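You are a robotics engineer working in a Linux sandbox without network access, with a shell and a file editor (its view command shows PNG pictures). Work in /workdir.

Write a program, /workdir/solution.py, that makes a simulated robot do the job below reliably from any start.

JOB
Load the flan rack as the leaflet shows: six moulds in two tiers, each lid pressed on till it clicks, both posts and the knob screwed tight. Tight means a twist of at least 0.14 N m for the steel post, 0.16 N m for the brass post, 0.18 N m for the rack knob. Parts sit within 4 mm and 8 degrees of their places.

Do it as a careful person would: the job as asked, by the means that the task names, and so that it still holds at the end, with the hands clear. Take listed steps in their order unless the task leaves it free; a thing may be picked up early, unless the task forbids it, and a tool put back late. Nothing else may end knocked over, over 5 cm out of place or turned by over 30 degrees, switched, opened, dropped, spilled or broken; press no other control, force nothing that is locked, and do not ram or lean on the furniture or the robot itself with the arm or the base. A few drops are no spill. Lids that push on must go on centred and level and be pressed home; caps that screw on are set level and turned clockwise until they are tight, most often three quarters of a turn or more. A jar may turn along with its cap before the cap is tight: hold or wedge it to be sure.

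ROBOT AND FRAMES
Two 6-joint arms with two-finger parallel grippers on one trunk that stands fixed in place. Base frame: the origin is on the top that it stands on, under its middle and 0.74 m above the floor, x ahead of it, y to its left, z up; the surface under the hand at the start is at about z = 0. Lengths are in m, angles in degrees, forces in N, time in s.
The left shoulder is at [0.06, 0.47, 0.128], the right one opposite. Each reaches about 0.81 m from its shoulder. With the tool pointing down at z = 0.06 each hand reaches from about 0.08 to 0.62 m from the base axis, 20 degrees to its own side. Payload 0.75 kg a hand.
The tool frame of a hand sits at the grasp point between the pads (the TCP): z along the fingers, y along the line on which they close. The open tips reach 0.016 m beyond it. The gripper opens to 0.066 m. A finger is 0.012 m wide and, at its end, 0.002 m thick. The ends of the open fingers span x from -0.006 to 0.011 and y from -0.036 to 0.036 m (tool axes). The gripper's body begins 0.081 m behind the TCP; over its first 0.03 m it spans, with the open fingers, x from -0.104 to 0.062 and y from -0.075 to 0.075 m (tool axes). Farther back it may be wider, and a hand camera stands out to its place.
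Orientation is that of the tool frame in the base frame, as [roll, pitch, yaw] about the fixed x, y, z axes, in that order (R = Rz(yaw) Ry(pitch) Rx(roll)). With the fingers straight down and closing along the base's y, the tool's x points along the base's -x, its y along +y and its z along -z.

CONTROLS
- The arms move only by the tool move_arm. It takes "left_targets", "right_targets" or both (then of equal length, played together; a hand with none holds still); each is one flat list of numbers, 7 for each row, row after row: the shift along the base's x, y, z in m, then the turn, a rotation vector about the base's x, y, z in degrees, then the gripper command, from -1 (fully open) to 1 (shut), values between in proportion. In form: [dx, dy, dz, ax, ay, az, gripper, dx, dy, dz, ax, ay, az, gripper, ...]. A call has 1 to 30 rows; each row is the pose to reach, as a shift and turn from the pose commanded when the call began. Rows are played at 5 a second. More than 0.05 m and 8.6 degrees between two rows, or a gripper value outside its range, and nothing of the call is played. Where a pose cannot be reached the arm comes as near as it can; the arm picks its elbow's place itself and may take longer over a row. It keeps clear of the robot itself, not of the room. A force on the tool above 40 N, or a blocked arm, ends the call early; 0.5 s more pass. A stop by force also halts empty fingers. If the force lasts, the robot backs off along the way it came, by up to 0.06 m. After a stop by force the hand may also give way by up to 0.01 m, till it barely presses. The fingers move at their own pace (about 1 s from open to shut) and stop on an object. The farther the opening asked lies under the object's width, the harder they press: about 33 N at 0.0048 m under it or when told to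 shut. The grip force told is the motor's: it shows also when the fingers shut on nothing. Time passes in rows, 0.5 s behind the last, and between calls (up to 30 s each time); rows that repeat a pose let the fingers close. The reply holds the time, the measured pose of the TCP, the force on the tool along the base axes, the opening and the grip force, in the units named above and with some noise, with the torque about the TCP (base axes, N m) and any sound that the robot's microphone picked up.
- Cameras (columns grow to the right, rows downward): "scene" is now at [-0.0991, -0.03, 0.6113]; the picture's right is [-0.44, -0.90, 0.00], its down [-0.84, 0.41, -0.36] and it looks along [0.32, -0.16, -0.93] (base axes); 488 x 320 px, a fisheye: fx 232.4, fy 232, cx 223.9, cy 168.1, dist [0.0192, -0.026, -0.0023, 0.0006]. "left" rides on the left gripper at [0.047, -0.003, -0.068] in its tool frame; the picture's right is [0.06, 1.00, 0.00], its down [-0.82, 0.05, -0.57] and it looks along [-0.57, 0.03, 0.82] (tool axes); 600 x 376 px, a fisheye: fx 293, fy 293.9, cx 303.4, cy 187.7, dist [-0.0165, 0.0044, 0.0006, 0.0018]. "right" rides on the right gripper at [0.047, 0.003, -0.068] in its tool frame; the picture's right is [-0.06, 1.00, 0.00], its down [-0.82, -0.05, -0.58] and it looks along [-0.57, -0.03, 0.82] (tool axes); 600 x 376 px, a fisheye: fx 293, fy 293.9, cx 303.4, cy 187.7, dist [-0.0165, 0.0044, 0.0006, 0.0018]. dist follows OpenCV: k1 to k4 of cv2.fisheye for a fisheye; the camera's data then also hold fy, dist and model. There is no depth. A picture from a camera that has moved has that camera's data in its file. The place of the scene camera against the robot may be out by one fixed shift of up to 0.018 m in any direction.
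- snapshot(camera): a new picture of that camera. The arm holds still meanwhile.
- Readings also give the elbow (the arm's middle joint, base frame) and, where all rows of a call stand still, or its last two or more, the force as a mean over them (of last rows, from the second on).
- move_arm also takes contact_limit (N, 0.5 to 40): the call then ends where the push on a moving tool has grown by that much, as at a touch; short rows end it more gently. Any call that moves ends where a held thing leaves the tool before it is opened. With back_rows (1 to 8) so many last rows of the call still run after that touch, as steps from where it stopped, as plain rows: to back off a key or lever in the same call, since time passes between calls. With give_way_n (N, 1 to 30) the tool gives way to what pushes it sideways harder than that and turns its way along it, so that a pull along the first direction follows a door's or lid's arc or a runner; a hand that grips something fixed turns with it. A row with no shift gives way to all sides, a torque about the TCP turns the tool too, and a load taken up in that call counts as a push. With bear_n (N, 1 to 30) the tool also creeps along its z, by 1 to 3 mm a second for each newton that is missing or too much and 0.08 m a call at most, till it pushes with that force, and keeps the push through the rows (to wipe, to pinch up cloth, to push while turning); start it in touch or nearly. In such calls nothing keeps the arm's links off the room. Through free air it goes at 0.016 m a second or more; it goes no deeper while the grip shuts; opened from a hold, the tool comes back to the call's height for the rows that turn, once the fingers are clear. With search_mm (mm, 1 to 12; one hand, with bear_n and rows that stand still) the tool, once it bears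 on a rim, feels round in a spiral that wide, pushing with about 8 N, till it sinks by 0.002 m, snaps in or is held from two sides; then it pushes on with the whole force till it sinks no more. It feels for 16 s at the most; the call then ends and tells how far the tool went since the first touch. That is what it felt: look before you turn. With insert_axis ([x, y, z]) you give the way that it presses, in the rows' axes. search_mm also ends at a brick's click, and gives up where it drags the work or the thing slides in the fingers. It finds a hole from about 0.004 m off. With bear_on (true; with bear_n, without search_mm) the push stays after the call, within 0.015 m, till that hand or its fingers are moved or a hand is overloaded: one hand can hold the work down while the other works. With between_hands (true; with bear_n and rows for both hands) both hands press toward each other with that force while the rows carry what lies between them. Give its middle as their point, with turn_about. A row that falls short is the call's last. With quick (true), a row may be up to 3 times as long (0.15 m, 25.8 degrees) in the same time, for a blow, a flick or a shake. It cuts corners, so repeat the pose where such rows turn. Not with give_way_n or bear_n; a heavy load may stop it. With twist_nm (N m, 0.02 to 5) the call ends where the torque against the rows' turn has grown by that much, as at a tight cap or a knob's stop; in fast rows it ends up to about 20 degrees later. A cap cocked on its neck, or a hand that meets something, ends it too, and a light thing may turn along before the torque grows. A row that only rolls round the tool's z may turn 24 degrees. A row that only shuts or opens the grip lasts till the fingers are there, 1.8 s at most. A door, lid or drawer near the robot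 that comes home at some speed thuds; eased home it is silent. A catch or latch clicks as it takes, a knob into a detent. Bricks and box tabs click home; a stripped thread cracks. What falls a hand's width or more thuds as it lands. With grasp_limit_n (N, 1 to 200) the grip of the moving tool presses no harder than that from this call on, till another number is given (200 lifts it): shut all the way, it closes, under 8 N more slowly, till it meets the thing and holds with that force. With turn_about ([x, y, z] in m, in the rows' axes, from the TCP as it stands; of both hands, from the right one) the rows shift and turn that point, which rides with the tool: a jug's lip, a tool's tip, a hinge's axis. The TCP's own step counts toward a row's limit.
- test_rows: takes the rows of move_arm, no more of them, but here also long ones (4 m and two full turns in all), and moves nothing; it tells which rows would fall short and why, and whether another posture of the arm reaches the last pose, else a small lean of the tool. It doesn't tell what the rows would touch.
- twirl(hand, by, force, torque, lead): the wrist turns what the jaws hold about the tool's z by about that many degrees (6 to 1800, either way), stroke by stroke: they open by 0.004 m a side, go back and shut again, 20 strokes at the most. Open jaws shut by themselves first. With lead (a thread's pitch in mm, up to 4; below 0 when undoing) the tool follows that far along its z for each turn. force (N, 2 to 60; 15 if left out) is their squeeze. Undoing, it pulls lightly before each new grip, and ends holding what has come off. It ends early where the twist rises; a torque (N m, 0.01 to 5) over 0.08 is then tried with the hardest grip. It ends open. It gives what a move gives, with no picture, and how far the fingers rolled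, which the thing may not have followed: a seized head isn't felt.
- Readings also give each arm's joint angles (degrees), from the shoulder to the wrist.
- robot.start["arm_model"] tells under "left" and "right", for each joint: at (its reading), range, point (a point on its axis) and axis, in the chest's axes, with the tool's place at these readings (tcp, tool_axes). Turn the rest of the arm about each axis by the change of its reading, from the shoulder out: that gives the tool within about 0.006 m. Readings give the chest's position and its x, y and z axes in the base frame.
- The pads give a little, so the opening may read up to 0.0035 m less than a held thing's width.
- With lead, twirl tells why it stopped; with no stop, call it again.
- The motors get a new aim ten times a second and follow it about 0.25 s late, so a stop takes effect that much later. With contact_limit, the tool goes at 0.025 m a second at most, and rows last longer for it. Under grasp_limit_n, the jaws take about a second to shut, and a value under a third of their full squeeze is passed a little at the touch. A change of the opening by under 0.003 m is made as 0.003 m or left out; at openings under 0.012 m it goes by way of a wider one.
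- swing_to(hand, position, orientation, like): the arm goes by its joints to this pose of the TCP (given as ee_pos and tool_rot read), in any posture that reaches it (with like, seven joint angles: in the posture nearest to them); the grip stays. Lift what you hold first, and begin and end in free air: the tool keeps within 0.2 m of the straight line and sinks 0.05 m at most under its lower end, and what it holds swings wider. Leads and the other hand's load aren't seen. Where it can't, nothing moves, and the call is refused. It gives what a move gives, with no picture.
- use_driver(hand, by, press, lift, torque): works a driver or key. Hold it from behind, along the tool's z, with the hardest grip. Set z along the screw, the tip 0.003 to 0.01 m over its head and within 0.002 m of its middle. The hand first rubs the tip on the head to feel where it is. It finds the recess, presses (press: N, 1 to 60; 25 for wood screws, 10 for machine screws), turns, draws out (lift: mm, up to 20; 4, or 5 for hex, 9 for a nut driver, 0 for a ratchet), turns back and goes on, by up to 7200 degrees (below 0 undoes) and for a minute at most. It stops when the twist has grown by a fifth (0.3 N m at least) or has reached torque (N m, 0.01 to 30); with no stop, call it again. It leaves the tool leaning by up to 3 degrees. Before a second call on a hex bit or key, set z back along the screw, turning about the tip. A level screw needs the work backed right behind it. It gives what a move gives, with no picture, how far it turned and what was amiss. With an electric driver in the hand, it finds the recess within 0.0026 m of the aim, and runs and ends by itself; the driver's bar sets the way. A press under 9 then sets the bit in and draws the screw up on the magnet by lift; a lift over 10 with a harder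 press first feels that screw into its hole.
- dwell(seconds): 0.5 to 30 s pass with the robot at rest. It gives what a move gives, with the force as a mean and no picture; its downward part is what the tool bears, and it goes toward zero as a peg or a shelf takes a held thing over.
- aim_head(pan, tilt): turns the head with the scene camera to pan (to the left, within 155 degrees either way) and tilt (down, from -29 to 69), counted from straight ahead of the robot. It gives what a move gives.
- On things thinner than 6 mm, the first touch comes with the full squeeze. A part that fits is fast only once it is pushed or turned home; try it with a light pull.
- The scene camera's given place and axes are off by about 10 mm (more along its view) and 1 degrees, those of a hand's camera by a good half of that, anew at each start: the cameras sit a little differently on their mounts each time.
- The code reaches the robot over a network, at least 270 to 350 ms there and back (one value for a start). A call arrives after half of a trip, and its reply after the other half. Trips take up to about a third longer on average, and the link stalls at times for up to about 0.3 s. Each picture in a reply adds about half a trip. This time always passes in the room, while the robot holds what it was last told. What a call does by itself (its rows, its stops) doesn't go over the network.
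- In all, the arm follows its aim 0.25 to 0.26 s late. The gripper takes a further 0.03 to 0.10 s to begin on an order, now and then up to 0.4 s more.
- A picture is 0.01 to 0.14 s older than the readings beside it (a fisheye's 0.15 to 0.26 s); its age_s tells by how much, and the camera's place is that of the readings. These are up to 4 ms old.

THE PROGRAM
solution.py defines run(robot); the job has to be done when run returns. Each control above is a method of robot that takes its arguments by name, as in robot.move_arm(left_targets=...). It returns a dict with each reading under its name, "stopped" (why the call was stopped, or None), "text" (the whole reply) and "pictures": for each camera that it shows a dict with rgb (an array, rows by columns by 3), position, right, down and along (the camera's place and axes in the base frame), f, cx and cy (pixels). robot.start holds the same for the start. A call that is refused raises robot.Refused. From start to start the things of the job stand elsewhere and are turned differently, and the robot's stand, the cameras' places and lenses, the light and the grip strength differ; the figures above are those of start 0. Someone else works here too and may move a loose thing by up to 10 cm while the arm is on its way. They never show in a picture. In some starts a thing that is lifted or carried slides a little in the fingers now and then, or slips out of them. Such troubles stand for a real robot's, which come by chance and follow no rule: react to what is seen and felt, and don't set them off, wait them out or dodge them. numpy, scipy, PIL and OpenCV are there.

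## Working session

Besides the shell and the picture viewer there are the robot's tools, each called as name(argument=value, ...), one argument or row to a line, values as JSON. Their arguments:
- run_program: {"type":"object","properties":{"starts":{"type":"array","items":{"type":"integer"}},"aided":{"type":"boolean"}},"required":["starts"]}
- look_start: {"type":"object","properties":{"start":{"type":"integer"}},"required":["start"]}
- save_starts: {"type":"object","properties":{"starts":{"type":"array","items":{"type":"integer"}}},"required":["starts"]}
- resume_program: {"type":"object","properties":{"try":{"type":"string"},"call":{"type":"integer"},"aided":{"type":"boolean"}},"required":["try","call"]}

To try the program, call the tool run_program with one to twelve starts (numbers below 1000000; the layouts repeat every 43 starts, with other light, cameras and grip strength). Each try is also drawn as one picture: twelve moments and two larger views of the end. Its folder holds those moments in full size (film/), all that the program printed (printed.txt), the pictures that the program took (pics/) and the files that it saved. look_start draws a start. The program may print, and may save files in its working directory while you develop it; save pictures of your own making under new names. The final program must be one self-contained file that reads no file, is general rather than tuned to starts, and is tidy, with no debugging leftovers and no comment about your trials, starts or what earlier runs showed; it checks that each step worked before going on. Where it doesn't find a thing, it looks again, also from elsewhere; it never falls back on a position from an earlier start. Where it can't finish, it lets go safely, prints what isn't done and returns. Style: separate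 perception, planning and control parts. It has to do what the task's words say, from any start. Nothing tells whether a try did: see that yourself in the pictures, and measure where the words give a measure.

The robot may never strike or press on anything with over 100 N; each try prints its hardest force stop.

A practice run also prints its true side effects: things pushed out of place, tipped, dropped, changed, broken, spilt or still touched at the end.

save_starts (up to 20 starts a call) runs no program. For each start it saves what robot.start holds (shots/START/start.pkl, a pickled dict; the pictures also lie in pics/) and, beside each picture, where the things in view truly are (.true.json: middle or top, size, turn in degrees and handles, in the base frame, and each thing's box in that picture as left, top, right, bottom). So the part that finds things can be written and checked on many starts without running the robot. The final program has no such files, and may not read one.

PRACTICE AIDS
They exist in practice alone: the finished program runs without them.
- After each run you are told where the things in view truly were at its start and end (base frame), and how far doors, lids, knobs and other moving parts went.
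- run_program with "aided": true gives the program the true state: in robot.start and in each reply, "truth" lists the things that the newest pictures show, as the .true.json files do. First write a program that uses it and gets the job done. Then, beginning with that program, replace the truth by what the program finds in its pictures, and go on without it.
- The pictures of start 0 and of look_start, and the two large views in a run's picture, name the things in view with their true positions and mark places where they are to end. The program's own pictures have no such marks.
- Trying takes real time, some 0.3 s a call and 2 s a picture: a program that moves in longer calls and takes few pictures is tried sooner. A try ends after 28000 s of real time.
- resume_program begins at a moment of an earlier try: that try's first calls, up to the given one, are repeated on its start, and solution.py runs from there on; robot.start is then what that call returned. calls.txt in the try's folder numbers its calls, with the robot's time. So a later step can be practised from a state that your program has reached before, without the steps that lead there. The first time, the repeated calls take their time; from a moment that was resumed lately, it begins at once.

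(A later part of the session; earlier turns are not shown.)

```bash
cd /workdir && cat src/d_search.py
```

```text
# ======================================================================================
# Perception: locating a part whose place is roughly known
# ======================================================================================
def edge_contrast(picture, edges, frames):
    """For each of many trial frames, how much of an edge shows at each model point (0 to 1)."""
    local = inverse(picture.pose) @ frames
    at = picture.pixels(edges.points @ local[:, :3, :3].transpose(0, 2, 1) + local[:, None, :3, 3])
    middle = local[len(local) // 2]
    along, outward = (picture.pixels(apply(middle, edges.points + 1e-4 * way))
                      - picture.pixels(apply(middle, edges.points)) for way in (edges.along, edges.outward))
    normal = along[:, ::-1] * [1, -1] / (np.linalg.norm(along, axis=1)[:, None] + 1e-12)
    normal *= np.where((outward * normal).sum(1) < 0, -1.5, 1.5)[:, None]
    image = picture.softened(edges.channel)
    outside, inside = picture.sample(image, at + normal), picture.sample(image, at - normal)
    slope = (outside - inside) / 3
    if edges.channel == 'colour':
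        slope = np.linalg.norm(slope, axis=-1) / ((outside + inside).mean(-1) / 2 + 10)
    slope = slope * edges.sign if edges.sign else np.abs(slope)
    return np.tanh(np.maximum(slope, 0) / (2 * edges.strength)) * picture.shows(at)


def frame_scores(picture, model, frames, blockers=()):
    """How well the model's edges show in each of the trial frames, which lie near the middle one."""
    middle, eye = frames[len(frames) // 2], picture.pose[:3, 3]
    scores = np.zeros(len(frames))
    for edges in model(apply(inverse(middle), eye)):
        edges = only(edges, ~behind(eye, apply(middle, edges.points), blockers))
        if len(edges.points):
            scores += edge_contrast(picture, edges, frames).sum(1)
    return scores


def best_frame(picture, model, frames, blockers=()):
    return frames[frame_scores(picture, model, frames, blockers).argmax()]


def shifted_frames(frame, *ranges):
    """The frame at every point of a grid of shifts along the base's axes."""
    shifts = np.stack(np.meshgrid(*ranges, indexing='ij'), -1).reshape(-1, 3)
    frames = np.tile(frame, (len(shifts), 1, 1))
    frames[:, :3, 3] += shifts
    return frames


def locate(picture, model, guess, sigma, blockers=(), reaches=(4, 3, 2, 2)):
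    eye = picture.pose[:3, 3]
    return fit_edges(picture, model, guess, sigma, reaches, lambda points: behind(eye, points, blockers))


def with_pattern(picture, kind, frame, sigma, blockers=(), reaches=(4, 3, 2, 2)):
    """Locate a plate whose middle is known, turning it so that its rings and holes lie on those in the picture."""
    guesses = []
    for middle in span(kind.period / 2, 15 * DEG)[1:]:
        frames = np.array([turned(frame, middle + yaw) for yaw in span(7.5 * DEG, 0.75 * DEG)])
        scores = frame_scores(picture, kind.edges, frames, blockers)
        guesses.append((scores.max() - scores.mean(), frames[scores.argmax()]))
    guesses.sort(key=lambda guess: -guess[0])
    fit = max((locate(picture, kind.edges, guess, sigma, blockers, reaches) for _, guess in guesses[:2]),
              key=lambda fit: fit.support)
    turn = yaw_of(inverse(frame) @ fit.pose)
    return fit._replace(pose=turned(fit.pose, wrap(turn, kind.period) - turn))


def sight(picture, kind, guess, blockers=(), tilt=0.4 * DEG):
    """Locate a part that stands within a few millimetres of the guess."""
    flat = span(6 * MM, MM)
    guess = best_frame(picture, kind.edges, shifted_frames(guess, flat, flat, span(4.5 * MM, 1.5 * MM)), blockers)
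    if kind.period:
        return with_pattern(picture, kind, guess, sigmas(3 * MM, 2 * MM, tilt, 3 * DEG), blockers)
    return locate(picture, kind.edges, guess, sigmas(3 * MM, 2 * MM, tilt), blockers)


def slipped_holds(hold, tips):
    """The hold slid along the pads by every small amount, and tipped between them by each of these angles."""
    slips = np.array(list(product(span(10 * MM, MM), span(12 * MM, MM), tips)))
    pads = TIP - [0, 0, 6 * MM]
    changes = np.tile(np.eye(4), (len(slips), 1, 1))
    changes[:, :3, :3] = Rotation.from_rotvec(slips[:, 2:] * [0, 1, 0]).as_matrix()
    changes[:, :3, 3] = pads - changes[:, :3, :3] @ pads + slips[:, [0, 0, 1]] * [1, 0, 1]
    return changes @ hold


def sight_held(picture, kind, tool, hold):
    """Locate a part in the fingers. That it has slid, tipped or turned is believed only if it shows clearly."""
    def refined(guess, reaches):
        return locate(picture, kind.held_edges, guess, sigmas(2 * MM, 2 * MM, 2 * DEG), reaches=reaches)

    fit = refined(tool @ hold, (6, 4, 3, 2, 2))
    guesses = [best_frame(picture, kind.held_edges, tool @ slipped_holds(hold, middle + span(3 * DEG, 1.5 * DEG)))
               for middle in span(15 * DEG, 7.5 * DEG)]
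    slipped = max((refined(guess, (4, 3, 2, 2)) for guess in guesses), key=lambda fit: fit.support)
    if slipped.support > fit.support + (0.12 if fit.support > 0.5 else 0):
        fit = slipped
    return with_pattern(picture, kind, fit.pose, sigmas(MM, MM, 0.5 * DEG, 3 * DEG)) if kind.period else fit


def sight_rack(picture, rack, blockers=(), guess=None):
    """Locate the base by all that shows of the rack."""
    guess, flat = rack.level_pose() if guess is None else guess, span(9.6 * MM, 1.2 * MM)
    guess = best_frame(picture, rack.edges, shifted_frames(guess, flat, flat, [0]), blockers)
    return locate(picture, rack.edges, guess, sigmas(4 * MM, 3 * MM, 0.5 * DEG, 3 * DEG), blockers, (8, 4, 3, 2, 2))


def search_rack(picture, rack, blockers):
    """Locate the base of a rack that may have been pushed aside and turned."""
    fit = sight_rack(picture, rack, blockers)
    if fit.support > 0.6:
        return fit
    flat = span(0.11, 3 * MM)
    guess = best_frame(picture, rack.edges, shifted_frames(rack.level_pose(), flat, flat, [0]))
    guess = best_frame(picture, rack.edges, np.array([turned(guess, yaw) for yaw in span(58 * DEG, 2 * DEG)]))
    return max(fit, sight_rack(picture, rack, blockers, guess), key=lambda fit: fit.support)


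# ======================================================================================
# Perception: searching the table
# ======================================================================================
class Grid:
    """Places on the table, rows along x and columns along y."""

    STEP = 2 * MM

    def __init__(self, low, high):
        xs, ys = (np.arange(a, b, self.STEP) for a, b in zip(low[:2], high))
        self.points = np.stack(np.meshgrid(xs, ys, [0.0], indexing='ij'), -1)[:, :, 0]
        self.shape = self.points.shape[:2]

    def distances(self, centre):
        return np.hypot(self.points[..., 0] - centre[0], self.points[..., 1] - centre[1])

    def view(self, picture, channel, height):
        """The picture redrawn on the level plane at this height, and where it shows that plane."""
        pixels, eye = picture.project(self.points + height * UP), picture.pose[:3, 3]
        steep = self.distances(eye) < 1.7 * (eye[2] - height)
        return picture.sample(picture.channel(channel), pixels), picture.shows(pixels) & steep


TABLE = Grid((-0.1, -0.7), (0.72, 0.7))

# From above, each part shows discs (heights, radii in mm) that differ from what lies around them.
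Look = namedtuple('Look', 'channel contrast heights inside outside')
LOOKS = {
    RINGED: Look('yellow', -0.15, [5], 80, 100),
    BASE: Look('yellow', -0.15, [14], 80, 100),
    SHELF: Look('yellow', -0.15, [2], 80, 100),
    COVER: Look('warm', -0.6, [2], 80, 100),
    MOULD: Look('yellow', 0.3, [41], 20, 32),
    LID: Look('red', 0.6, [5], 24, 36),
    KNOB: Look('shade', -0.6, [22], 8, 26),
    STEEL: Look('yellow', -0.12, [69], 4, 16),
    BRASS: Look('yellow', 0.25, [12, 32, 52], 3, 17),
}


def likeness(pictures, kind, grid, level=TRAY_FLOOR / 2):
    """For each place, how much it looks as if such a part stood there (up to 1)."""
    look = LOOKS[kind]
    total, weight = np.zeros((2,) + grid.shape, np.float32)
    pad = int(look.outside * MM / grid.STEP) + 2

    def shifted(image, radius, angle):
        row, column = pad + np.round(radius * MM / grid.STEP * heading(angle)[:2]).astype(int)
        return image[row:row + grid.shape[0], column:column + grid.shape[1]]

    for picture, height in product(pictures, look.heights):
        values, seen = grid.view(picture, look.channel, level + height * MM)
        values, seen = (np.pad(image, pad) for image in (cv2.GaussianBlur(values, (0, 0), 1.1) / look.contrast, seen))
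        for angle in np.arange(8) * np.pi / 8:
            places = [(radius, angle + half) for half in (0, np.pi) for radius in (look.inside, look.outside)]
            a, beside_a, b, beside_b = (shifted(values, *place) for place in places)
            shown = np.all([shifted(seen, *place) for place in places], axis=0)
            total += shown * np.tanh(np.minimum(a - beside_a, b - beside_b))
            weight += shown
    return total / (weight + 2 * len(look.heights))


def peaks(score, grid, spacing, count, least):
    """The best places on a score map, at least spacing apart."""
    score, found = score.copy(), []
    while len(found) < count and score.max() > least:
        found.append(grid.points[np.unravel_index(score.argmax(), grid.shape)])
        score[grid.distances(found[-1]) < spacing] = least
    return found


def likeliest_place(picture, kind, near, within):
    """The place near the given one that looks most like such a part, or None."""
    half = within + LOOKS[kind].outside * MM
    grid = Grid(near - half, near + half)
    places = peaks(likeness([picture], kind, grid, near[2]) * (grid.distances(near) < within), grid, 0, 1, 0.15)
    return places[0] + near[2] * UP if places else None


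def sight_plate(picture, kind, near, yaw=0.0):
    """Locate a plate from a rough place, with a camera whose tilt may be off."""
    def rim(eye):
        return kind.edges(eye)[:1]

    place = likeliest_place(picture, kind, near, 0.07)
    guess = upright(near if place is None else place, yaw)
    guess = best_frame(picture, rim, shifted_frames(guess, *[span(12 * MM, 2 * MM)] * 3))
    guess = locate(picture, rim, guess, sigmas(10 * MM, 10 * MM, 4 * DEG), reaches=(8, 6, 4, 3)).pose
    return with_pattern(picture, kind, guess, sigmas(10 * MM, 10 * MM, 4 * DEG, 4 * DEG), reaches=(6, 4, 3, 2, 2))


def best_sighting(pictures, place, sighting):
    """The best fit that sighting(picture) gives in those pictures that show most around the place."""
    around = place + 70 * MM * heading(np.arange(24) * 15 * DEG)
    pictures = sorted(pictures, key=lambda picture: flat_distance(picture.pose[:3, 3], place)
                      - picture.shows(picture.project(around)).mean())
    return max(map(sighting, pictures[:3]), key=lambda fit: fit.support * fit.matches)


def find_plates(pictures):
    """Rough places of the base and the shelf: the two ringed plates, the base nearer the middle."""
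    fits, around = [], 50 * MM * heading(np.arange(12) * 30 * DEG)
    for picture in pictures:
        for place in peaks(likeness([picture], RINGED, TABLE), TABLE, 0.15, 3, 0.35):
            is_blue = np.median(picture.sample(picture.channel('warm'), picture.project(place + around))) < -0.15
            if not is_blue:
                fits.append(sight_plate(picture, RINGED, place + TRAY_FLOOR * UP))
    places = []
    for fit in sorted(fits, key=lambda fit: -fit.support):
        if fit.support > 0.5 and all(flat_distance(fit.pose[:3, 3], place) > 0.15 for place in places):
            places.append(fit.pose[:3, 3] * [1, 1, 0])
    if len(places) < 2:
        raise Trouble('the base and the shelf are not both in view')
    return sorted(places[:2], key=lambda place: abs(place[1]))


def hide_things(pictures, things):
    around = heading(np.arange(24) * 15 * DEG)
    for picture, (frame, radius, low, high) in product(pictures, solids_of(things)):
        rims = np.vstack([(radius + 3 * MM) * around + height * UP for height in (low, high)])
        hull = cv2.convexHull(picture.project(apply(frame, rims)).round().astype(np.int32))
        cv2.fillConvexPoly(picture.hidden, hull, 1)


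def depth_in(mask):
    return cv2.distanceTransform(mask.astype(np.uint8), cv2.DIST_L2, 5) * Grid.STEP


def grown(mask, distance):
    """The mask widened by this distance; narrowed if it is negative."""
    return depth_in(~mask) <= distance if distance > 0 else depth_in(mask) > -distance


class Ground:
    """What covers the table: bare wood, trays, or something foreign that has to be kept clear of."""

    def __init__(self, pictures, things):
        seen_by, floor_by, tray_by = np.zeros((3,) + TABLE.shape)
        for camera in {picture.camera for picture in pictures}:
            views = [(*TABLE.view(picture, 'yellow', 3 * MM), TABLE.view(picture, 'red', 3 * MM)[0])
                     for picture in pictures if picture.camera == camera]
            colours = np.vstack([np.c_[yellow[seen], red[seen]] for yellow, seen, red in views])
            wood = np.median(colours[(colours[:, 0] > 0.38) & (colours[:, 1] > 0.14)], axis=0)
            for yellow, seen, red in views:
                floor = seen & (cv2.blur(yellow, (3, 3)) > wood[0] - 0.2)
                seen_by += seen
                floor_by += floor
                tray_by += floor & (cv2.blur(red, (3, 3)) < wood[1] - 0.17)
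        floor = floor_by > 0.4 * seen_by
        tray = floor & (tray_by > 0.5 * floor_by)
        covered = [TABLE.distances(thing.position) < thing.kind.radius + 10 * MM for thing in things]
        labels = cv2.connectedComponents(grown(np.any([floor] + covered, axis=0), -6 * MM).astype(np.uint8))[1]
        self.table = grown(grown(labels == 1 + np.bincount(labels.ravel())[1:].argmax(), 31 * MM), -25 * MM)
        self.tray = grown(grown(tray, -4 * MM), 4 * MM) & self.table
        self.wood = floor & self.table & ~tray
        self.foreign = grown(grown((seen_by > 0) & ~self.table, -10 * MM), 10 * MM)

    def level(self, place, radius):
        """The height of what a part stands on, judged by what lies around it."""
        around = np.abs(TABLE.distances(place) - radius - 15 * MM) < 5 * MM
        return TRAY_FLOOR if self.tray[around].sum() > self.wood[around].sum() else 0.0


def take_stock(pictures, known):
    """Find the ground and the loose parts, other than those that are known."""
    hide_things(pictures, known)
    free = TABLE.distances((0, 0)) > TRUNK_RADIUS + 20 * MM
    found, ground = [], None
    for kind, count in STOCK.items():
        if kind.twist and ground is None:
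            ground = Ground(pictures, known + found)
            free &= grown(ground.table, -8 * MM)
        count -= sum(thing.kind is kind for thing in known)
        places = peaks(likeness(pictures, kind, TABLE) * free, TABLE, 1.8 * kind.radius, count, 0.35) if count else []
        things = [Thing(kind, upright(place + TRAY_FLOOR / 2 * UP)) for place in places]
        for thing in things if kind.period else ():
            fit = best_sighting(pictures, thing.position, partial(sight_plate, kind=kind, near=thing.position))
            thing.pose = turned(thing.pose, yaw_of(fit.pose))
        hide_things(pictures, things)
        found += things
    for thing in found:
        thing.pose[2, 3] = ground.level(thing.position, thing.kind.radius)
    return ground, found


# ======================================================================================
# Perception: the errors in the arms' readings
# ======================================================================================
def solve_calibration(kin, mount, sightings, height):
    """Joint offsets and camera mount that make several sightings of one plate agree.

    A sighting is the joints' readings and the camera's pose in the plate's frame. Also gives
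    the plate's pose.
    """
    first = kin.forward(sightings[0][0]) @ mount @ inverse(sightings[0][1])
    plate = upright([*first[:2, 3], height], yaw_of(first))
    aligned = []
    for q, camera in sightings:
        turn = yaw_of(kin.forward(q) @ mount @ inverse(camera)) - yaw_of(plate)
        aligned.append((q, upright((0, 0, 0), turn - wrap(turn, BASE.period)) @ camera))
    noise = sigmas(0.3 * MM, 0.3 * MM, 0.1 * DEG, 0.1 * DEG)
    prior = np.r_[np.array([0.6, 0.6, 0.6, 2, 2, 2]) * DEG, [0.2 * MM] * 3, np.array([0.15, 0.4, 0.15]) * DEG,
                  sigmas(30 * MM, MM, 1e-5, 1)]

    def misses(scaled):
        x = scaled * prior
        return np.concatenate([step_between(kin.forward(q + x[:6]) @ nudged(mount, x[6:12]),
                                            nudged(plate, x[12:]) @ camera) / noise
                               for q, camera in aligned] + [scaled])

    result = least_squares(misses, np.zeros(18))
    if np.sqrt(np.mean(result.fun ** 2)) > 2.5:
        raise Trouble('the views of a plate do not agree')
    x = result.x * prior
    return x[:6], nudged(mount, x[6:12]), nudged(plate, x[12:])


def shoulder_errors(shoulders, sightings):
    """The turn of each arm about its shoulder that brings their sightings of the base together."""
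    slopes = np.array([[*np.cross(UP, seen[:3, 3] - shoulder)[:2], 1] for shoulder, seen in zip(shoulders, sightings)])
    miss = np.r_[(sightings[1] - sightings[0])[:2, 3], wrap(yaw_of(sightings[1]) - yaw_of(sightings[0]), BASE.period)]
    noise = np.array([2 * MM, 2 * MM, 0.6 * DEG])
    system = np.vstack([slopes.T * [1, -1] / noise[:, None], np.eye(2) / (1.5 * DEG)])
    return np.linalg.lstsq(system, np.r_[miss / noise, 0, 0], rcond=None)[0]
```

```bash
cd /workdir && cat src/e_plan.py src/f_arm.py
```

```text
# ======================================================================================
# Planning
# ======================================================================================
# Obstacles are upright cylinders, one to a row: x, y, radius, top, and how much they count.
# A Move is the way in which one arm takes a thing to a target: grasp is the tool's pose in the
# thing's frame, and turn is by how much the thing ends turned against the target's frame.
Move = namedtuple('Move', 'cost arm thing grasp turn')
COMFORT = 13 * MM
HOVER = 14 * MM
STAGING_COST, SHUNNING_COST = 45, 200
TRUNK = np.array([[0, 0, TRUNK_RADIUS + 5 * MM, 1.0, 1]])


def part_obstacles(things):
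    return np.array([[*frame[:2, 3], radius, frame[2, 3] + top, 1]
                     for frame, radius, _, top in solids_of(things)]).reshape(-1, 5)


def ground_obstacles(ground):
    """Foreign things are of unknown height: they are taken to rise steeply from their outline."""
    depth, places = depth_in(ground.foreign)[::8, ::8], TABLE.points[::8, ::8]
    keep = (depth > 6 * MM) & (depth < 0.16) & (flat_distance(places.T, (0, 0)).T > TRUNK_RADIUS + 40 * MM)
    rows = np.ones(keep.sum())
    return np.vstack([TRUNK, np.c_[places[keep][:, :2], 9 * MM * rows, np.maximum(1.75 * depth[keep], 0.11), 0.1 * rows]])


def hand_points(gap):
    """Points on the underside of the fingers, the gripper's body, its outrigger and its camera."""
    points = []
    for side in (1, -1):
        front, back, outer_back, outer_front = finger_corners(gap, side, np.arange(0, 97, 8) * MM)
        points += [front, back, *np.linspace(outer_back, outer_front, 4)]
    for first, last, half, z in ((-40, 40, 75, -81), (-110, -50, 35, -95), (34, 64, 17, -62)):
        xs, ys = np.linspace(first, last, (last - first) // 14 + 2), np.linspace(-half, half, half // 7 + 2)
        points.append(np.array(list(product(xs, ys, [z]))) * MM)
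    return np.vstack(points)


def load_points(kind, hold):
    return apply(hold, np.vstack([radius * heading(np.arange(0, 2 * np.pi, 12 * MM / max(radius, 15 * MM))) + low * UP
                                  for radius, low, _ in kind.solids]))


def spacings(tools, points, obstacles, margin):
    """For each pose, point and nearby obstacle: how far beside and how far above it the point is."""
    at = (points @ tools[:, :3, :3].transpose(0, 2, 1) + tools[:, None, :3, 3]).astype(np.float32)
    away = np.linalg.norm(tools[:, None, :2, 3] - obstacles[:, :2], axis=2).min(0) - obstacles[:, 2]
    near = obstacles[(away < 0.16) & (obstacles[:, 3] + margin > at[..., 2].min())].astype(np.float32)
    beside = np.hypot(at[..., 0, None] - near[:, 0], at[..., 1, None] - near[:, 1]) - near[:, 2]
    return beside, at[..., 2, None] - near[:, 3], near[:, 4]


def lift_needed(tools, points, obstacles, margin):
    beside, above, _ = spacings(tools, points, obstacles, margin + 5 * MM)
    return np.where(beside < margin, margin + 5 * MM - above, 0).max((1, 2), initial=0)


def pose_costs(kin, tools, points, obstacles, rise):
    """How awkward it is to work at each pose: crowded, stretched or twisted; infinite if out of reach."""
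    spare = kin.longest - np.maximum(kin.stretch(tools), kin.stretch(pose(rise * UP) @ tools))
    rolls = np.abs([kin.roll(tool) for tool in tools])
    wrists = (tools @ kin.wrist)[:, :2] - kin.shoulder[:2]
    nearest = np.clip(-wrists @ kin.shoulder[:2] / (wrists ** 2).sum(1), 0, 1)[:, None] * wrists + kin.shoulder[:2]
    usable = (spare > 2 * MM) & (rolls < 150 * DEG) & (np.linalg.norm(nearest, axis=1) > TRUNK_RADIUS + 50 * MM)
    costs = np.where(usable, 0.1 * (np.maximum(22 * MM - spare, 0) / MM) ** 2 + (rolls / (30 * DEG)) ** 2, np.inf)
    if usable.any():
        beside, above, weights = spacings(tools[usable], points, obstacles, COMFORT)
        costs[usable] += (np.maximum(COMFORT - np.maximum(beside, above).min(1), 0) / MM) ** 2 @ weights
    return costs


def resemblance(tools, others):
    """For each pose, how many of the others are much like it."""
    others = np.reshape(others, (-1, 4, 4))
    near = np.linalg.norm(tools[:, None, :3, 3] - others[:, :3, 3], axis=2) < 20 * MM
    return (near & (np.einsum('aij,bij->ab', tools[:, :3, :3], others[:, :3, :3]) > 1 + 2 * np.cos(25 * DEG))).sum(1)


def grasp_of(kind, yaw, lean):
    """The tool's pose in the part's frame. What is to be screwed is taken on the wrist's axis."""
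    rotation, tip = tool_rotation(yaw, lean), TIP * [not kind.twist, 1, 1]
    return pose((kind.tips + 6 * MM * abs(np.sin(lean))) * UP - rotation @ tip, rotation)


def plan_move(arm, thing, target, obstacles, into_seat):
    """The least awkward way for this arm to take the thing to the target; None if there is none."""
    kind, yaws = thing.kind, np.arange(36) * 10 * DEG
    points, alike = hand_points(kind.opening), max(round(kind.period / (10 * DEG)), 1)
    rise = max(kind.clear, kind.entry + 6 * MM if into_seat else 0)
    most = 0 if into_seat and kind.twist else kind.lean
    best = None
    for lean in sorted(span(most, 4 * DEG), key=abs):
        extra = abs(lean) / DEG * (3 if lean > 0 else 4)
        if lean < -16.1 * DEG or (best and extra >= best.cost):
            continue
        grasps = np.array([grasp_of(kind, yaw, lean) for yaw in yaws])
        take, put = (pose_costs(arm.kin, frame @ grasps, points, obstacles, height).reshape(-1, alike)
                     for frame, height in ((thing.pose, kind.clear + 15 * MM), (target, rise)))
        take += SHUNNING_COST * resemblance(thing.pose @ grasps, arm.shunned).reshape(-1, alike)
        costs = take.min(0) + put.min(0) + extra
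        k = costs.argmin()
        if costs[k] < (best.cost if best else np.inf):
            taken, laid = take[:, k].argmin() * alike + k, put[:, k].argmin() * alike + k
            best = Move(costs[k], arm, thing, grasps[taken], yaws[laid] - yaws[taken])
    return best


def cheapest(moves):
    return min(filter(None, moves), key=lambda move: move.cost, default=None)


def free_spots(ground, things, kind, shoulders, count=6):
    """Roomy places on the bare table, as near to all these shoulders as may be."""
    room = depth_in(ground.wood) + 20 * MM
    for x, y, radius, top, _ in np.vstack([TRUNK, part_obstacles(things)]):
        room = np.minimum(room, TABLE.distances((x, y)) - radius - min(top, 0.15) / 4)
    farthest = np.max([TABLE.distances(shoulder) for shoulder in shoulders], axis=0)
    usable = (depth_in(ground.wood) > kind.radius + 8 * MM) & (room > kind.radius + 5 * MM)
    return peaks(usable * (1 + np.minimum(room, 0.075) - np.maximum(farthest - 0.53, 0)), TABLE, 30 * MM, count, 0)


def viewpoint(kin, thing, tool, obstacles):
    """A pose from which the camera sees the thing well, turned like the given one if it can be."""
    kind, azimuth = thing.kind, kin.azimuth(thing.position)
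    ahead = TIP + [-0.25 * kind.radius, 0, max(35 * MM, 1.25 * kind.radius)]
    for rotation in [tool[:3, :3]] + [tool_rotation(azimuth, lean * DEG) for lean in range(0, 50, 8)]:
        view = pose(thing.position + kind.height * UP - rotation @ ahead, rotation)
        view = raised(view, lift_needed(view[None], hand_points(FULL_GAP), obstacles, 6 * MM)[0])
        if kin.stretch(view) < kin.longest - 3 * MM and abs(kin.roll(view)) < 160 * DEG:
            return view
    raise Trouble('there is no place from which to see the %s' % kind.name)


def between(kin, start, end, pace, bulge=0.0, split=1):
    """Poses one row apart from start to end, easing off at the end; split divides each row.

    The hand turns the way round that the wrist allows; bulge bends the way to the left.
    """
    turn = kin.roll(end) - kin.roll(start) + wrap(kin.azimuth(end @ kin.wrist) - kin.azimuth(start @ kin.wrist))
    shift = end[:3, 3] - start[:3, 3]
    rest = rotvec(rot(-turn * UP) @ end[:3, :3] @ start[:3, :3].T)
    side = np.cross(UP, shift) / (np.hypot(*shift[:2]) + 1e-9)
    count = int(np.ceil(max(np.hypot(np.linalg.norm(shift), np.pi * bulge) / pace,
                            np.hypot(turn / 6.5, np.linalg.norm(rest) / 5) / DEG, 1e-3)))
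    parts = np.r_[np.arange(count), [count - 0.4, count - 0.1] if count > 1 else [], count] / count
    parts = np.interp(np.arange((len(parts) - 1) * split + 1) / split, np.arange(len(parts)), parts)
    return np.array([pose(start[:3, 3] + part * shift + bulge * np.sin(np.pi * part) * side,
                          rot(part * turn * UP) @ rot(part * rest) @ start[:3, :3]) for part in parts])


def route(kin, start, goal, points, obstacles, pace=28 * MM):
    """Poses that lead up, over or round the obstacles as low as may be, and down to the goal."""
    bulges = (0, 0.05, -0.05, 0.1, -0.1, 0.15, -0.15) if flat_distance(start[:3, 3], goal[:3, 3]) > 0.06 else (0,)
    for margin in (15 * MM, 9 * MM, 4 * MM, MM):
        best, best_cost = None, np.inf
        for bulge in bulges:
            if 2 * abs(bulge) > best_cost:
                break
            fine = between(kin, start, goal, pace, bulge, split=3)
            lifts = lift_needed(fine, points, obstacles, margin)
            tools, rows = fine[::3], np.arange(len(fine[::3]))
            needs = tools[:, 2, 3] + maximum_filter1d(lifts, 5)[::3]
            heights = (needs - pace * np.abs(rows[:, None] - rows)).max(1)
            heights = np.minimum(np.maximum.accumulate(heights), np.maximum.accumulate(heights[::-1])[::-1])
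            cost = 2 * abs(bulge) + 4 * (heights.max() - tools[:, 2, 3].max())
            tools[:, 2, 3] = heights
            if cost < best_cost and kin.stretch(tools).max() < kin.longest:
                best, best_cost = tools, cost
        if best is not None:
            return [*between(kin, start, best[0], pace)[1:], *best[1:], *between(kin, best[-1], goal, pace)[1:]]
    raise Trouble('there is no way past the things on the table')


def overview_poses(kin, variant):
    """Poses from which a hand's camera sees its half of the table; each variant has others."""
    side = np.sign(kin.shoulder[1])
    shift, yaw = [((0, 0), 0), ((0.02, -0.03), -20), ((-0.01, 0.03), 20)][variant % 3]
    return [pose([x + shift[0], side * (y + shift[1]), 0.25], tool_rotation(side * yaw * DEG, lean * DEG))
            for x, y, lean in ((0.11, 0.31, -12), (0.21, 0.33, 0), (0.33, 0.33, 0), (0.42, 0.32, 8),
                               (0.37, 0.14, 12), (0.27, 0.13, 0), (0.17, 0.15, -8))]


def calibration_poses(kin, place):
    rotations = [tool_rotation(kin.azimuth(place) + yaw * DEG, lean * DEG)
                 for yaw, lean in ((0, 8), (70, 0), (0, -10), (-70, 0), (0, 20))]
    return [pose(place + BASE_TOP * UP - rotation @ [-25 * MM, 0, 0.13], rotation) for rotation in rotations]


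def park_pose(kin):
    return pose([0.22, 0.37 * np.sign(kin.shoulder[1]), 0.24], tool_rotation(0))


# ======================================================================================
# Control: one arm
# ======================================================================================
SHOULDER, WRIST_ROLL = np.eye(6)[[1, 5]]


class Arm:
    """Moves one arm, allowing for its joints' friction and sag and for errors in its readings.

    q is what the joints read and aim what their motors were told. A joint comes to rest short
    of its aim by its friction, its sag and a remainder, the bias, which is learnt on the way;
    lead is that part of the aim which makes up for friction.
    hold is the pose of the held thing in the tool's frame; shunned lists grasps that have failed.
    """

    FRICTION = np.array([0.27, 0.66, 0.5, 0.15, 0.17, 0.4]) * DEG
    SAG = np.array([0, 2.3, 2.1, 0, 0, 0]) * DEG
    STIFFNESS = np.array([43, 265, 227, 10, 37, 10])
    ROLL_RANGE = 162 * DEG
    SNUG = 0.07

    def __init__(self, robot, side):
        self.robot, self.side = robot, side
        self.kin = Kinematics(robot.start['arm_model'][side], np.array(robot.start['chest position']))
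        self.offsets, self.grip = np.zeros(6), -1.0
        self.held = self.hold = None
        self.sounds, self.idle_twists, self.shunned = [], [], []
        self.read(robot.start)
        self.mount = inverse(self.tool) @ Picture(robot.start['pictures'][side]).pose
        self.guess_aim()

    def read(self, reply):
        def value(name):
            return np.array(reply[self.side + '_' + name], float)
        seed = value('joint angles')[Kinematics.JOINTS] * DEG
        turn = Rotation.from_euler('xyz', value('tool_rot'), degrees=True).as_matrix()
        exact = self.kin.solve(pose(value('ee_pos'), turn), seed)
        self.q = seed if exact is None or np.abs(exact - seed).max() > 0.3 * DEG else exact
        self.gap, self.squeeze = float(value('finger_gap')), float(value('grip_force'))
        self.twist = -value('wrist_torque') @ turn[:, 2]
        if reply.get('heard'):
            self.sounds.append(str(reply['heard']))

    @property
    def tool(self):
        return self.kin.forward(self.q + self.offsets)

    def points(self):
        """Points on the hand and on what it holds, in the tool's frame."""
        hand = hand_points(max(self.gap, FULL_GAP * (1 - self.grip) / 2))
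        return np.vstack([hand, load_points(self.held.kind, self.hold)]) if self.held else hand

    def pin(self, picture):
        """Give one of this arm's pictures its camera's pose by the present calibration."""
        tool = self.kin.forward(picture.joints + self.offsets)
        picture.pose = tool @ self.mount
        hide_fingers(picture, tool, picture.gap)
        return picture

    def look(self):
        data = self.robot.snapshot(camera=self.side)['pictures'][self.side]
        return self.pin(Picture(data, self.side, self.q, self.gap))

    def sag(self, q):
        return -self.kin.chain(q)[1][2] * self.SAG

    def lag(self):
        return self.aim + self.sag(self.q) - self.q

    def guess_aim(self):
        """After a call that moved the motors' aim by itself, take it to lie where the arm rests."""
        self.aim, self.bias, self.lead, self.aim_known = self.q - self.sag(self.q), np.zeros(6), np.zeros(6), False

    def relax(self):
        """Aim the motors at where the arm is, so that it presses on nothing."""
        aim, self.lead = self.q - self.sag(self.q), np.zeros(6)
        if self.aim_known:
            return self.play([aim + self.bias])
        target = self.kin.forward(aim)
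        angles = Rotation.from_matrix(target[:3, :3]).as_euler('xyz', degrees=True)
        try:
            self.read(self.robot.swing_to(hand=self.side, position=target[:3, 3].tolist(),
                                          orientation=angles.tolist(), like=np.insert(aim / DEG, 2, 0).tolist()))
        except self.robot.Refused:
            return
        self.aim, self.bias, self.aim_known = aim, np.zeros(6), True

    def send(self, steps, aim, **options):
        """Play rows of shifts and turns that end at this aim."""
        rows = np.array([[*step[:3], *step[3:] / DEG, self.grip] for step in steps])
        try:
            reply = self.robot.move_arm(**{self.side + '_targets': rows.ravel().tolist()}, **options)
        except self.robot.Refused as refusal:
            raise Trouble('a move of the %s arm was refused: %s' % (self.side, refusal))
        self.read(reply)
        self.aim = aim
        if reply['stopped'] or 'out of reach' in reply['text']:
            self.guess_aim()
        if reply['stopped']:
            raise Trouble('the %s arm was stopped: %s' % (self.side, reply['stopped']))

    def play(self, aims, **options):
        start = self.kin.forward(self.aim)
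        self.send([step_between(start, self.kin.forward(aim)) for aim in aims], aims[-1], **options)

    def posture(self, tool, seed):
        """The joint readings, near the seed, that give this pose."""
        q = self.kin.solve(tool, seed + self.offsets)
        if q is None or q[2] < 0.6 * self.kin.STRAIGHTEST or np.any(
                (q - self.offsets < self.kin.low + 5 * DEG) | (q - self.offsets > self.kin.high - 5 * DEG)):
            raise Trouble('the %s arm cannot reach there' % self.side)
        return q - self.offsets

    def track(self, postures):
        """Lead each joint through the postures, its aim running ahead by what friction takes.

        A joint that is to stand still keeps its aim, less that lead.
        """
        level, last, aims = self.aim - self.lead + self.sag(self.q), self.q, []
        self.lead = np.zeros(6)
        for q in postures:
            moves = np.abs(q - last) > 0.02 * DEG
            self.lead = np.where(moves, np.sign(q - last) * self.FRICTION, self.lead)
            last, level = np.where(moves, q, last), np.where(moves, q + self.bias, level)
            aims.append(level - self.sag(last) + self.lead)
        self.play(aims)

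    def bound_bias(self):
        """The bias, as far as it agrees with where the free arm has come to rest."""
        return np.clip(self.bias, self.lag() - self.FRICTION, self.lag() + self.FRICTION)

    def follow(self, tools, touching=False):
        """Go through poses that are one row apart. Only a way through free air tells the bias."""
        postures = [self.q]
        for tool in tools:
            postures.append(self.posture(tool, postures[-1]))
        for first in range(1, len(postures), 29):
            start, stretch = self.q, postures[first:first + 29]
            self.track(stretch + stretch[-1:])
            if not touching:
                last_step = stretch[-1] - ([start] * 4 + stretch)[-4]
                sure = (np.abs(last_step) > 0.25 * DEG) & (np.abs(self.q - start) > 0.15 * DEG)
                self.bias = np.where(sure, self.lag() - np.sign(last_step) * self.FRICTION, self.bound_bias())

    def move(self, target, pace=30 * MM, touching=False):
        self.follow(between(self.kin, self.tool, target, pace)[1:], touching)

    def slopes(self, point):
        """How a point that rides with the tool moves with each joint."""
        tool, jacobian = self.kin.chain(self.q + self.offsets)
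        return jacobian[:3] + np.cross(jacobian[3:].T, tool[:3, :3] @ point).T

    def settle(self, target, point=TIP, way=UP, tolerance=0.5 * MM):
        """Bring a point of the tool onto the line that leads this way to its place in the target pose.

        Only the wrist bends for it, since the large joints go by jerks of some millimetres.
        """
        for _ in range(6):
            slopes = self.slopes(point)[:, 3:5]
            turns = np.linalg.solve(np.c_[slopes, way], apply(target, point) - apply(self.tool, point))[:2]
            turns *= np.abs(turns) * np.linalg.norm(slopes, axis=0) > tolerance
            if not turns.any():
                break
            self.track([self.q + np.r_[0, 0, 0, np.clip(turns, -DEG, DEG), 0]] * 2)
            self.bias = self.bound_bias()

    def centre(self, target):
        """Bring the fingers, which are near this pose, closely to it."""
        miss = step_between(self.tool, target)
        if np.linalg.norm(miss[:3]) > 3.5 * MM or np.linalg.norm(miss[3:5]) > DEG:
            self.move(target, 5 * MM)
        self.settle(target)

    def dip_way(self, point):
        """How a point of the tool moves in a dip, for each unit of height."""
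        return self.slopes(point)[:, 1] / self.slopes(point)[2, 1]

    def dip(self, point, rise, short):
        """Raise or lower a point of the tool by the shoulder alone. The other joints stick, so it keeps its line.

        It may end short by so much, where it meets something; if it stops sooner, it is aimed farther.
        """
        slope = self.slopes(point)[2, 1]
        goal = self.q[1] + rise / slope
        for _ in range(3):
            turn, count = SHOULDER * (goal - self.q[1]), int(abs(rise) / (3 * MM)) + 1
            self.track([self.q + turn * min(k + 1, count) / count for k in range(count + 1)])
            if (goal - self.q[1]) * slope * np.sign(rise) < short:
                return
            self.bias = self.bias + SHOULDER * np.clip(goal - self.q[1], -0.4 * DEG, 0.4 * DEG)

    def before_dip(self, target, point, rise):
        """The pose from which a dip by rise leads to the target."""
        q = self.posture(target, self.q) + self.offsets
        return self.kin.forward(q + SHOULDER * rise / self.slopes(point)[2, 1])

    def press(self, force):
        """Come down on what lies just under the finger tips, and bear on it for a moment with about this force.

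        Each joint is aimed on by as much as its share of the force bends it, so that nothing is pushed sideways.
        """
        slopes = self.slopes(TIP)[2]
        rest = np.where(SHOULDER, self.q - self.sag(self.q) + self.bias, self.aim - self.lead)
        touch = rest - SHOULDER * (np.sign(slopes[1]) * self.FRICTION + 3 * MM / slopes[1])
        self.lead = np.zeros(6)
        self.play([touch - share * force * slopes / self.STIFFNESS
                   for share in (0, 0, 0.25, 0.5, 0.75, 1, 1, 1, 1, 0.66, 0.33, 0)] + [rest] * 2)

    def roll_left(self, way):
        """How far the wrist can still roll clockwise (way 1) or back (way -1), seen from above."""
        return self.ROLL_RANGE - way * self.kin.spin * self.aim[5]

    def roll(self, angle):
        count = max(int(np.ceil(abs(angle) / (20 * DEG))), 1)
        axis = self.kin.forward(self.aim)[:3, 2]
        self.send([np.r_[0, 0, 0, axis * angle * k / count] for k in range(1, count + 1)],
                  self.aim + WRIST_ROLL * self.kin.spin * angle)

    def wind(self, goal, stride):
        """Roll clockwise by strides, and in small steps once it goes hard, till the twist has reached the goal.

        It also ends where the fingers slip or the wrist runs out. Gives the twist that the
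        thing has borne, over and above the wrist's own friction; 0 if it still runs free.
        """
        twists = []
        while len(twists) < 9 and not (len(twists) > 2 and np.mean(twists[-3:]) > goal):
            step = min(stride if not twists else 4 * DEG if twists[-1] < goal else DEG, self.roll_left(1))
            if step < 0.9 * DEG:
                break
            self.roll(step)
            twist = self.twist - np.mean(self.idle_twists)
            twists = twists + [twist] if twist > self.SNUG else []
            if not twists:
                self.idle_twists.append(self.twist)
        return np.mean(twists[-3:]) if len(twists) > 2 else 0.0

    def clicked(self):
        return any('snap' in sound or 'click' in sound for sound in self.sounds)

    def aim_fingers(self, gap):
        """The fingers go to this gap in the course of the next move."""
        self.grip = 1 - 2 * gap / FULL_GAP

    def open(self, gap):
        self.relax()
        self.aim_fingers(gap)
        self.held = None
        for _ in range(3):
            self.play([self.aim] * 2)
            if self.gap > gap - 4 * MM:
                return
        raise Trouble('the %s hand does not open' % self.side)

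    def shut(self, squeeze):
        self.relax()
        self.aim_fingers(0)
        for _ in range(3):
            self.play([self.aim] * 3, grasp_limit_n=squeeze)
            if self.squeeze > 0.6 * min(squeeze, 30):
                return

    def grips(self, kind):
        return self.grip > 0.99 and kind.width - 5 * MM < self.gap < kind.width + 4 * MM
```

```bash
cd /workdir && sed -n 1,290p src/g_job.py
```

```text
# ======================================================================================
# The job
# ======================================================================================
TIER = [MOULD] * 3 + [LID] * 3
LEAFLET = TIER + [STEEL, SHELF, BRASS] + TIER + [COVER, KNOB]
ATTEMPTS = 6
SURE = 0.35
TWIST_MARGIN = 0.035
THREAD_PLAY = 14 * MM


class Job:
    """Knows where the rack and the loose parts are, and works through the leaflet."""

    def __init__(self, robot):
        self.arms = [Arm(robot, 'left'), Arm(robot, 'right')]
        self.rack = self.ground = self.slack = None
        self.loose, self.doubts, self.fixed, self.surveys = [], [], TRUNK, 0

    # ---------------------------------------------------------------- getting about
    def obstacles(self, without=None):
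        things = self.loose + (self.rack.parts if self.rack else [])
        held = [arm.held for arm in self.arms]
        return np.vstack([self.fixed, part_obstacles(t for t in things if t is not without and t not in held)])

    def park(self, arm):
        goal = park_pose(arm.kin)
        if np.linalg.norm(step_between(arm.tool, goal)[:3]) > 30 * MM:
            arm.follow(route(arm.kin, arm.tool, goal, arm.points(), self.obstacles()))

    def travel(self, arm, goal, avoiding=()):
        for other in self.arms:
            if other is not arm:
                self.park(other)
        arm.follow(route(arm.kin, arm.tool, goal, arm.points(), np.vstack([self.obstacles(), *avoiding])))

    # ---------------------------------------------------------------- finding things
    def overview(self):
        pictures = []
        for arm in self.arms:
            arm.aim_fingers(FULL_GAP)
            for tool in overview_poses(arm.kin, self.surveys):
                self.travel(arm, tool)
                pictures.append(arm.look())
        self.surveys += 1
        return pictures

    def pinned(self, pictures):
        return [arm.pin(picture) for arm in self.arms for picture in pictures if picture.camera == arm.side]

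    def circle_plate(self, arm, kind, place):
        """Sightings of a plate from several sides."""
        sightings = []
        for tool in calibration_poses(arm.kin, place):
            if arm.kin.stretch(tool) < arm.kin.longest:
                self.travel(arm, tool)
                picture = arm.look()
                fit = sight_plate(picture, kind, place)
                if fit.support > 0.5:
                    sightings.append((picture.joints, inverse(fit.pose) @ picture.pose))
        if len(sightings) < 4:
            raise Trouble('the %s does not show well enough' % kind.name)
        return sightings

    def prepare(self):
        """Calibrate the arms, one on the base and one on the shelf, and take stock of the table."""
        pictures = self.overview()
        for arm in self.arms:
            own = [picture for picture in pictures if picture.camera == arm.side]
            arm.mount = finger_mount(own, arm.kin, arm.offsets)
        places = find_plates(self.pinned(pictures))
        arms = sorted(self.arms, key=lambda arm: flat_distance(arm.kin.shoulder, places[0])
                      - flat_distance(arm.kin.shoulder, places[1]))
        plates = [Thing(kind, upright(place)) for kind, place in zip((BASE, SHELF), places)]
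        sightings = [self.circle_plate(arm, plate.kind, plate.position) for arm, plate in zip(arms, plates)]
        mounts = [arm.mount for arm in arms]
        for _ in range(2):
            ground = Ground(self.pinned(pictures), plates)
            for arm, plate, seen, mount in zip(arms, plates, sightings, mounts):
                arm.offsets, arm.mount, plate.pose = solve_calibration(
                    arm.kin, mount, seen, ground.level(plate.position, PLATE_RADIUS))
        base = plates[0]
        second = best_sighting([picture for picture in self.pinned(pictures) if picture.camera == arms[1].side],
                               base.position, partial(sight_plate, kind=BASE, near=base.position))
        if second.support < 0.5:
            raise Trouble('the %s hand does not see the base' % arms[1].side)
        turns = shoulder_errors([arm.kin.shoulder for arm in arms], [base.pose, second.pose])
        for arm, turn in zip(arms, turns):
            arm.offsets[0] += turn * arm.kin.swing
        base.pose = upright(arms[0].kin.shoulder, turns[0]) @ pose(-arms[0].kin.shoulder) @ base.pose
        self.rack = Rack(base)
        self.note_stock(self.pinned(pictures))

    def astray(self):
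        """The parts that lie on the rack, but not in their places."""
        return [thing for thing in self.loose if self.rack.bears(thing)]

    def note_stock(self, pictures):
        self.ground, found = take_stock(pictures, self.rack.parts + self.astray())
        self.loose, self.fixed = self.astray() + found, ground_obstacles(self.ground)

    def survey(self):
        """Look over the whole table again."""
        pictures = self.overview()
        fit = best_sighting(pictures, self.rack.base.position,
                            partial(search_rack, rack=self.rack, blockers=solids_of(self.astray())))
        if not self.astray():
            if fit.support < SURE:
                raise Trouble('the rack is not in view')
            self.rack.move_to(fit.pose)
        self.note_stock(pictures)

    def others(self, thing):
        return solids_of(other for other in self.loose + self.rack.parts if other is not thing)

    def refind(self, arm, thing, within):
        """Update the place of a loose thing from a new picture."""
        picture, guess = arm.look(), thing.pose
        place = likeliest_place(picture, thing.kind, thing.position, within) if within else None
        if place is not None:
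            guess = upright(place, yaw_of(guess))
        fit = sight(picture, thing.kind, guess, self.others(thing), (8 if self.rack.bears(thing) else 0.4) * DEG)
        if fit.support < SURE:
            self.loose.remove(thing)
            raise Trouble('the %s is not where it was seen' % thing.kind.name)
        thing.pose = upright(fit.pose[:3, 3], yaw_of(fit.pose))

    def see_rack(self, picture, blockers=()):
        """The base's pose as this picture shows it."""
        fit = sight_rack(picture, self.rack, [*blockers, *solids_of(
            thing for thing in self.loose if all(thing is not arm.held for arm in self.arms))])
        if fit.support < SURE:
            raise Trouble('the rack is not where it was seen')
        return fit.pose

    def see_hold(self, arm, picture):
        """Note how the held thing sits in the fingers now; tells whether that shows."""
        fit = sight_held(picture, arm.held.kind, arm.tool, arm.hold)
        if not arm.grips(arm.held.kind):
            raise Trouble('the %s has left the hand' % arm.held.kind.name)
        if fit.support > SURE:
            arm.hold = inverse(arm.tool) @ fit.pose
        return fit.support > SURE

    def preview(self, move, seat):
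        """Look at the seat with the empty hand, turned as it will be when it brings the part."""
        arm, kind = move.arm, move.thing.kind
        arm.aim_fingers(FULL_GAP)
        tool = raised(turned(self.rack.base.pose @ seat, move.turn) @ move.grasp, kind.entry)
        self.hover(arm, tool, lift_needed(tool[None], hand_points(FULL_GAP), self.obstacles(), 4 * MM)[0])
        picture = arm.look()
        self.rack.move_to(self.see_rack(picture))
        if kind is LID:
            mould = self.rack.open_mould()
            fit = locate(picture, MOULD.edges, mould.pose, sigmas(2 * MM, 0.3 * MM, 0.1 * DEG), self.others(mould),
                         (8, 4, 3, 2, 2))
            if fit.support < SURE:
                raise Trouble('the mould that is to get its lid does not show')
            mould.pose = fit.pose

    # ---------------------------------------------------------------- choosing
    def best_move(self, things, target, into_seat):
        return cheapest(plan_move(arm, thing, target, self.obstacles(thing), into_seat)
                        for thing in things for arm in self.arms)

    def choose(self, kind, target):
        """The next move for a part of this kind: to its seat, or to a spot on the table.

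        A part that is astray goes home first; one that the wrong hand reaches goes to a spot for the other.
        """
        for thing in self.astray():
            move = self.best_move([thing], thing.home, False)
            if move is None:
                raise Trouble('neither hand can take the %s off the rack' % thing.kind.name)
            return move, thing.home
        things = [thing for thing in self.loose if thing.kind is kind]
        things = [thing for thing in things if thing.staged] or things
        if not things:
            raise Trouble('no %s is in view' % kind.name)
        direct = self.best_move(things, target, True)
        if direct and (things[0].staged or tilt_of(-direct.grasp) < 9 * DEG):
            return direct, None
        spots = free_spots(self.ground, self.loose + self.rack.parts, kind, [arm.kin.shoulder for arm in self.arms])
        second = self.best_move([Thing(kind, upright(spot)) for spot in spots], target, True)
        first = second and self.best_move(things, second.thing.pose, False)
        if first and (not direct or first.cost + second.cost + STAGING_COST < direct.cost):
            return first, second.thing.pose
        if not direct:
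            raise Trouble('neither hand can bring the %s to its place' % kind.name)
        return direct, None

    # ---------------------------------------------------------------- taking and putting
    def grasp(self, arm, thing, grasp):
        """From over the thing, bring the fingers round it and shut them."""
        kind, tool = thing.kind, thing.pose @ grasp
        arm.shunned.append(tool)
        arm.move(raised(tool, kind.clear - 5 * MM), 10 * MM)
        arm.settle(tool, tolerance=1.5 * MM)
        arm.move(tool, 10 * MM)
        arm.centre(tool)
        if np.linalg.norm(step_between(arm.tool, tool)[:3]) > 5 * MM:
            raise Trouble('the fingers do not get round the %s' % kind.name)
        arm.hold = inverse(arm.tool) @ thing.pose
        arm.hold[1, 3] -= apply(arm.hold, kind.tips * UP)[1]
        arm.shut(kind.squeeze)
        if not arm.grips(kind):
            raise Trouble('the fingers have not got the %s' % kind.name)
        arm.shunned.pop()

    def take(self, move, target, into_seat):
        """Look at the thing from near by and pick it up; gives the move as it then stands."""
        arm, thing, kind = move.arm, move.thing, move.thing.kind
        arm.aim_fingers(FULL_GAP)
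        anywhere_near = part_obstacles([thing]) + [0, 0, 0.1, 0, 0]
        self.travel(arm, viewpoint(arm.kin, thing, thing.pose @ move.grasp, self.obstacles()), [anywhere_near])
        self.refind(arm, thing, 30 * MM)
        move = plan_move(arm, thing, target, self.obstacles(thing), into_seat)
        if move is None:
            raise Trouble('the %s is out of reach' % kind.name)
        arm.aim_fingers(kind.opening)
        self.travel(arm, raised(thing.pose @ move.grasp, kind.clear))
        self.refind(arm, thing, 0)
        self.grasp(arm, thing, move.grasp)
        arm.held, thing.home = thing, thing.pose if into_seat else turned(target, move.turn)
        arm.move(raised(arm.tool, 28 * MM if self.rack.bears(thing) else 22 * MM), 10 * MM)
        return move

    def hover(self, arm, tool, height):
        """Go over a pose of the tool, by some way more than the height if the arm reaches there."""
        poses = [raised(tool, height + extra) for extra in (HOVER, 10 * MM, 6 * MM)]
        self.travel(arm, next((p for p in poses if arm.kin.stretch(p) < arm.kin.longest - MM), poses[-1]))

    def release(self, arm, thing):
        """Open the fingers and raise them straight up till they are clear of the thing."""
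        arm.open(thing.kind.opening)
        rise = thing.position[2] + thing.kind.height + 8 * MM - apply(arm.tool, TIP)[2]
        if rise > 0:
            arm.move(raised(arm.tool, rise), 10 * MM)

    def lay_down(self, arm):
        """Put the held thing on the table, at its home."""
        thing = arm.held
        self.hover(arm, thing.home @ inverse(arm.hold), 8 * MM)
        self.see_hold(arm, arm.look())
        tool = thing.home @ inverse(arm.hold)
        arm.move(raised(tool, 5 * MM), 6 * MM)
        arm.move(raised(tool, -3 * MM), 2 * MM, touching=True)
        thing.pose = thing.home
        self.release(arm, thing)

    def enter(self, arm, kind, tool, reach):
        """Dip the part in the fingers into the mouth of its seat; tells whether it has gone in.

        Where it lands on the rim, it is lifted and tried again, first in the same spot, then around it.
        """
        foot, drop = arm.hold[:3, 3], min(kind.entry - kind.rest, 6 * MM)
        mouth = raised(tool, kind.entry)

        def height():
            return apply(arm.tool, foot)[2] - apply(mouth, foot)[2]

        arm.move(arm.before_dip(mouth, foot, 5 * MM), 6 * MM)
        arm.sounds.clear()
        rim = -np.inf
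        for shift in [np.zeros(3)] * 2 + list(reach * heading(np.array([0, 180, 120, 300, 60, 240]) * DEG)):
            arm.settle(pose(shift) @ mouth, foot, arm.dip_way(foot))
            arm.dip(foot, -7 * MM - height(), 9 * MM)
            if kind is LID:
                arm.press(10)
            rim = max(rim, height())
            if arm.clicked() or height() < max(-0.5 * drop, rim - 0.7 * drop):
                return True
            arm.dip(foot, 5 * MM - height(), 2.5 * MM)
        return False

    def sink(self, arm, kind, tool):
        """Lower the part, which has entered its seat, all the way."""
        def height():
            return step_between(tool, arm.tool)[2]

        if kind.period:
            arm.move(raised(tool, -2 * MM), 2.5 * MM, touching=True)
            arm.press(3)
        elif height() > kind.rest + 0.5 * MM:
            arm.dip(arm.hold[:3, 3], kind.rest - 2 * MM - height(), 5 * MM)
        if not -6 * MM < height() < kind.rest + 3.5 * MM:
            raise Trouble('the %s does not go into its seat' % kind.name)
```

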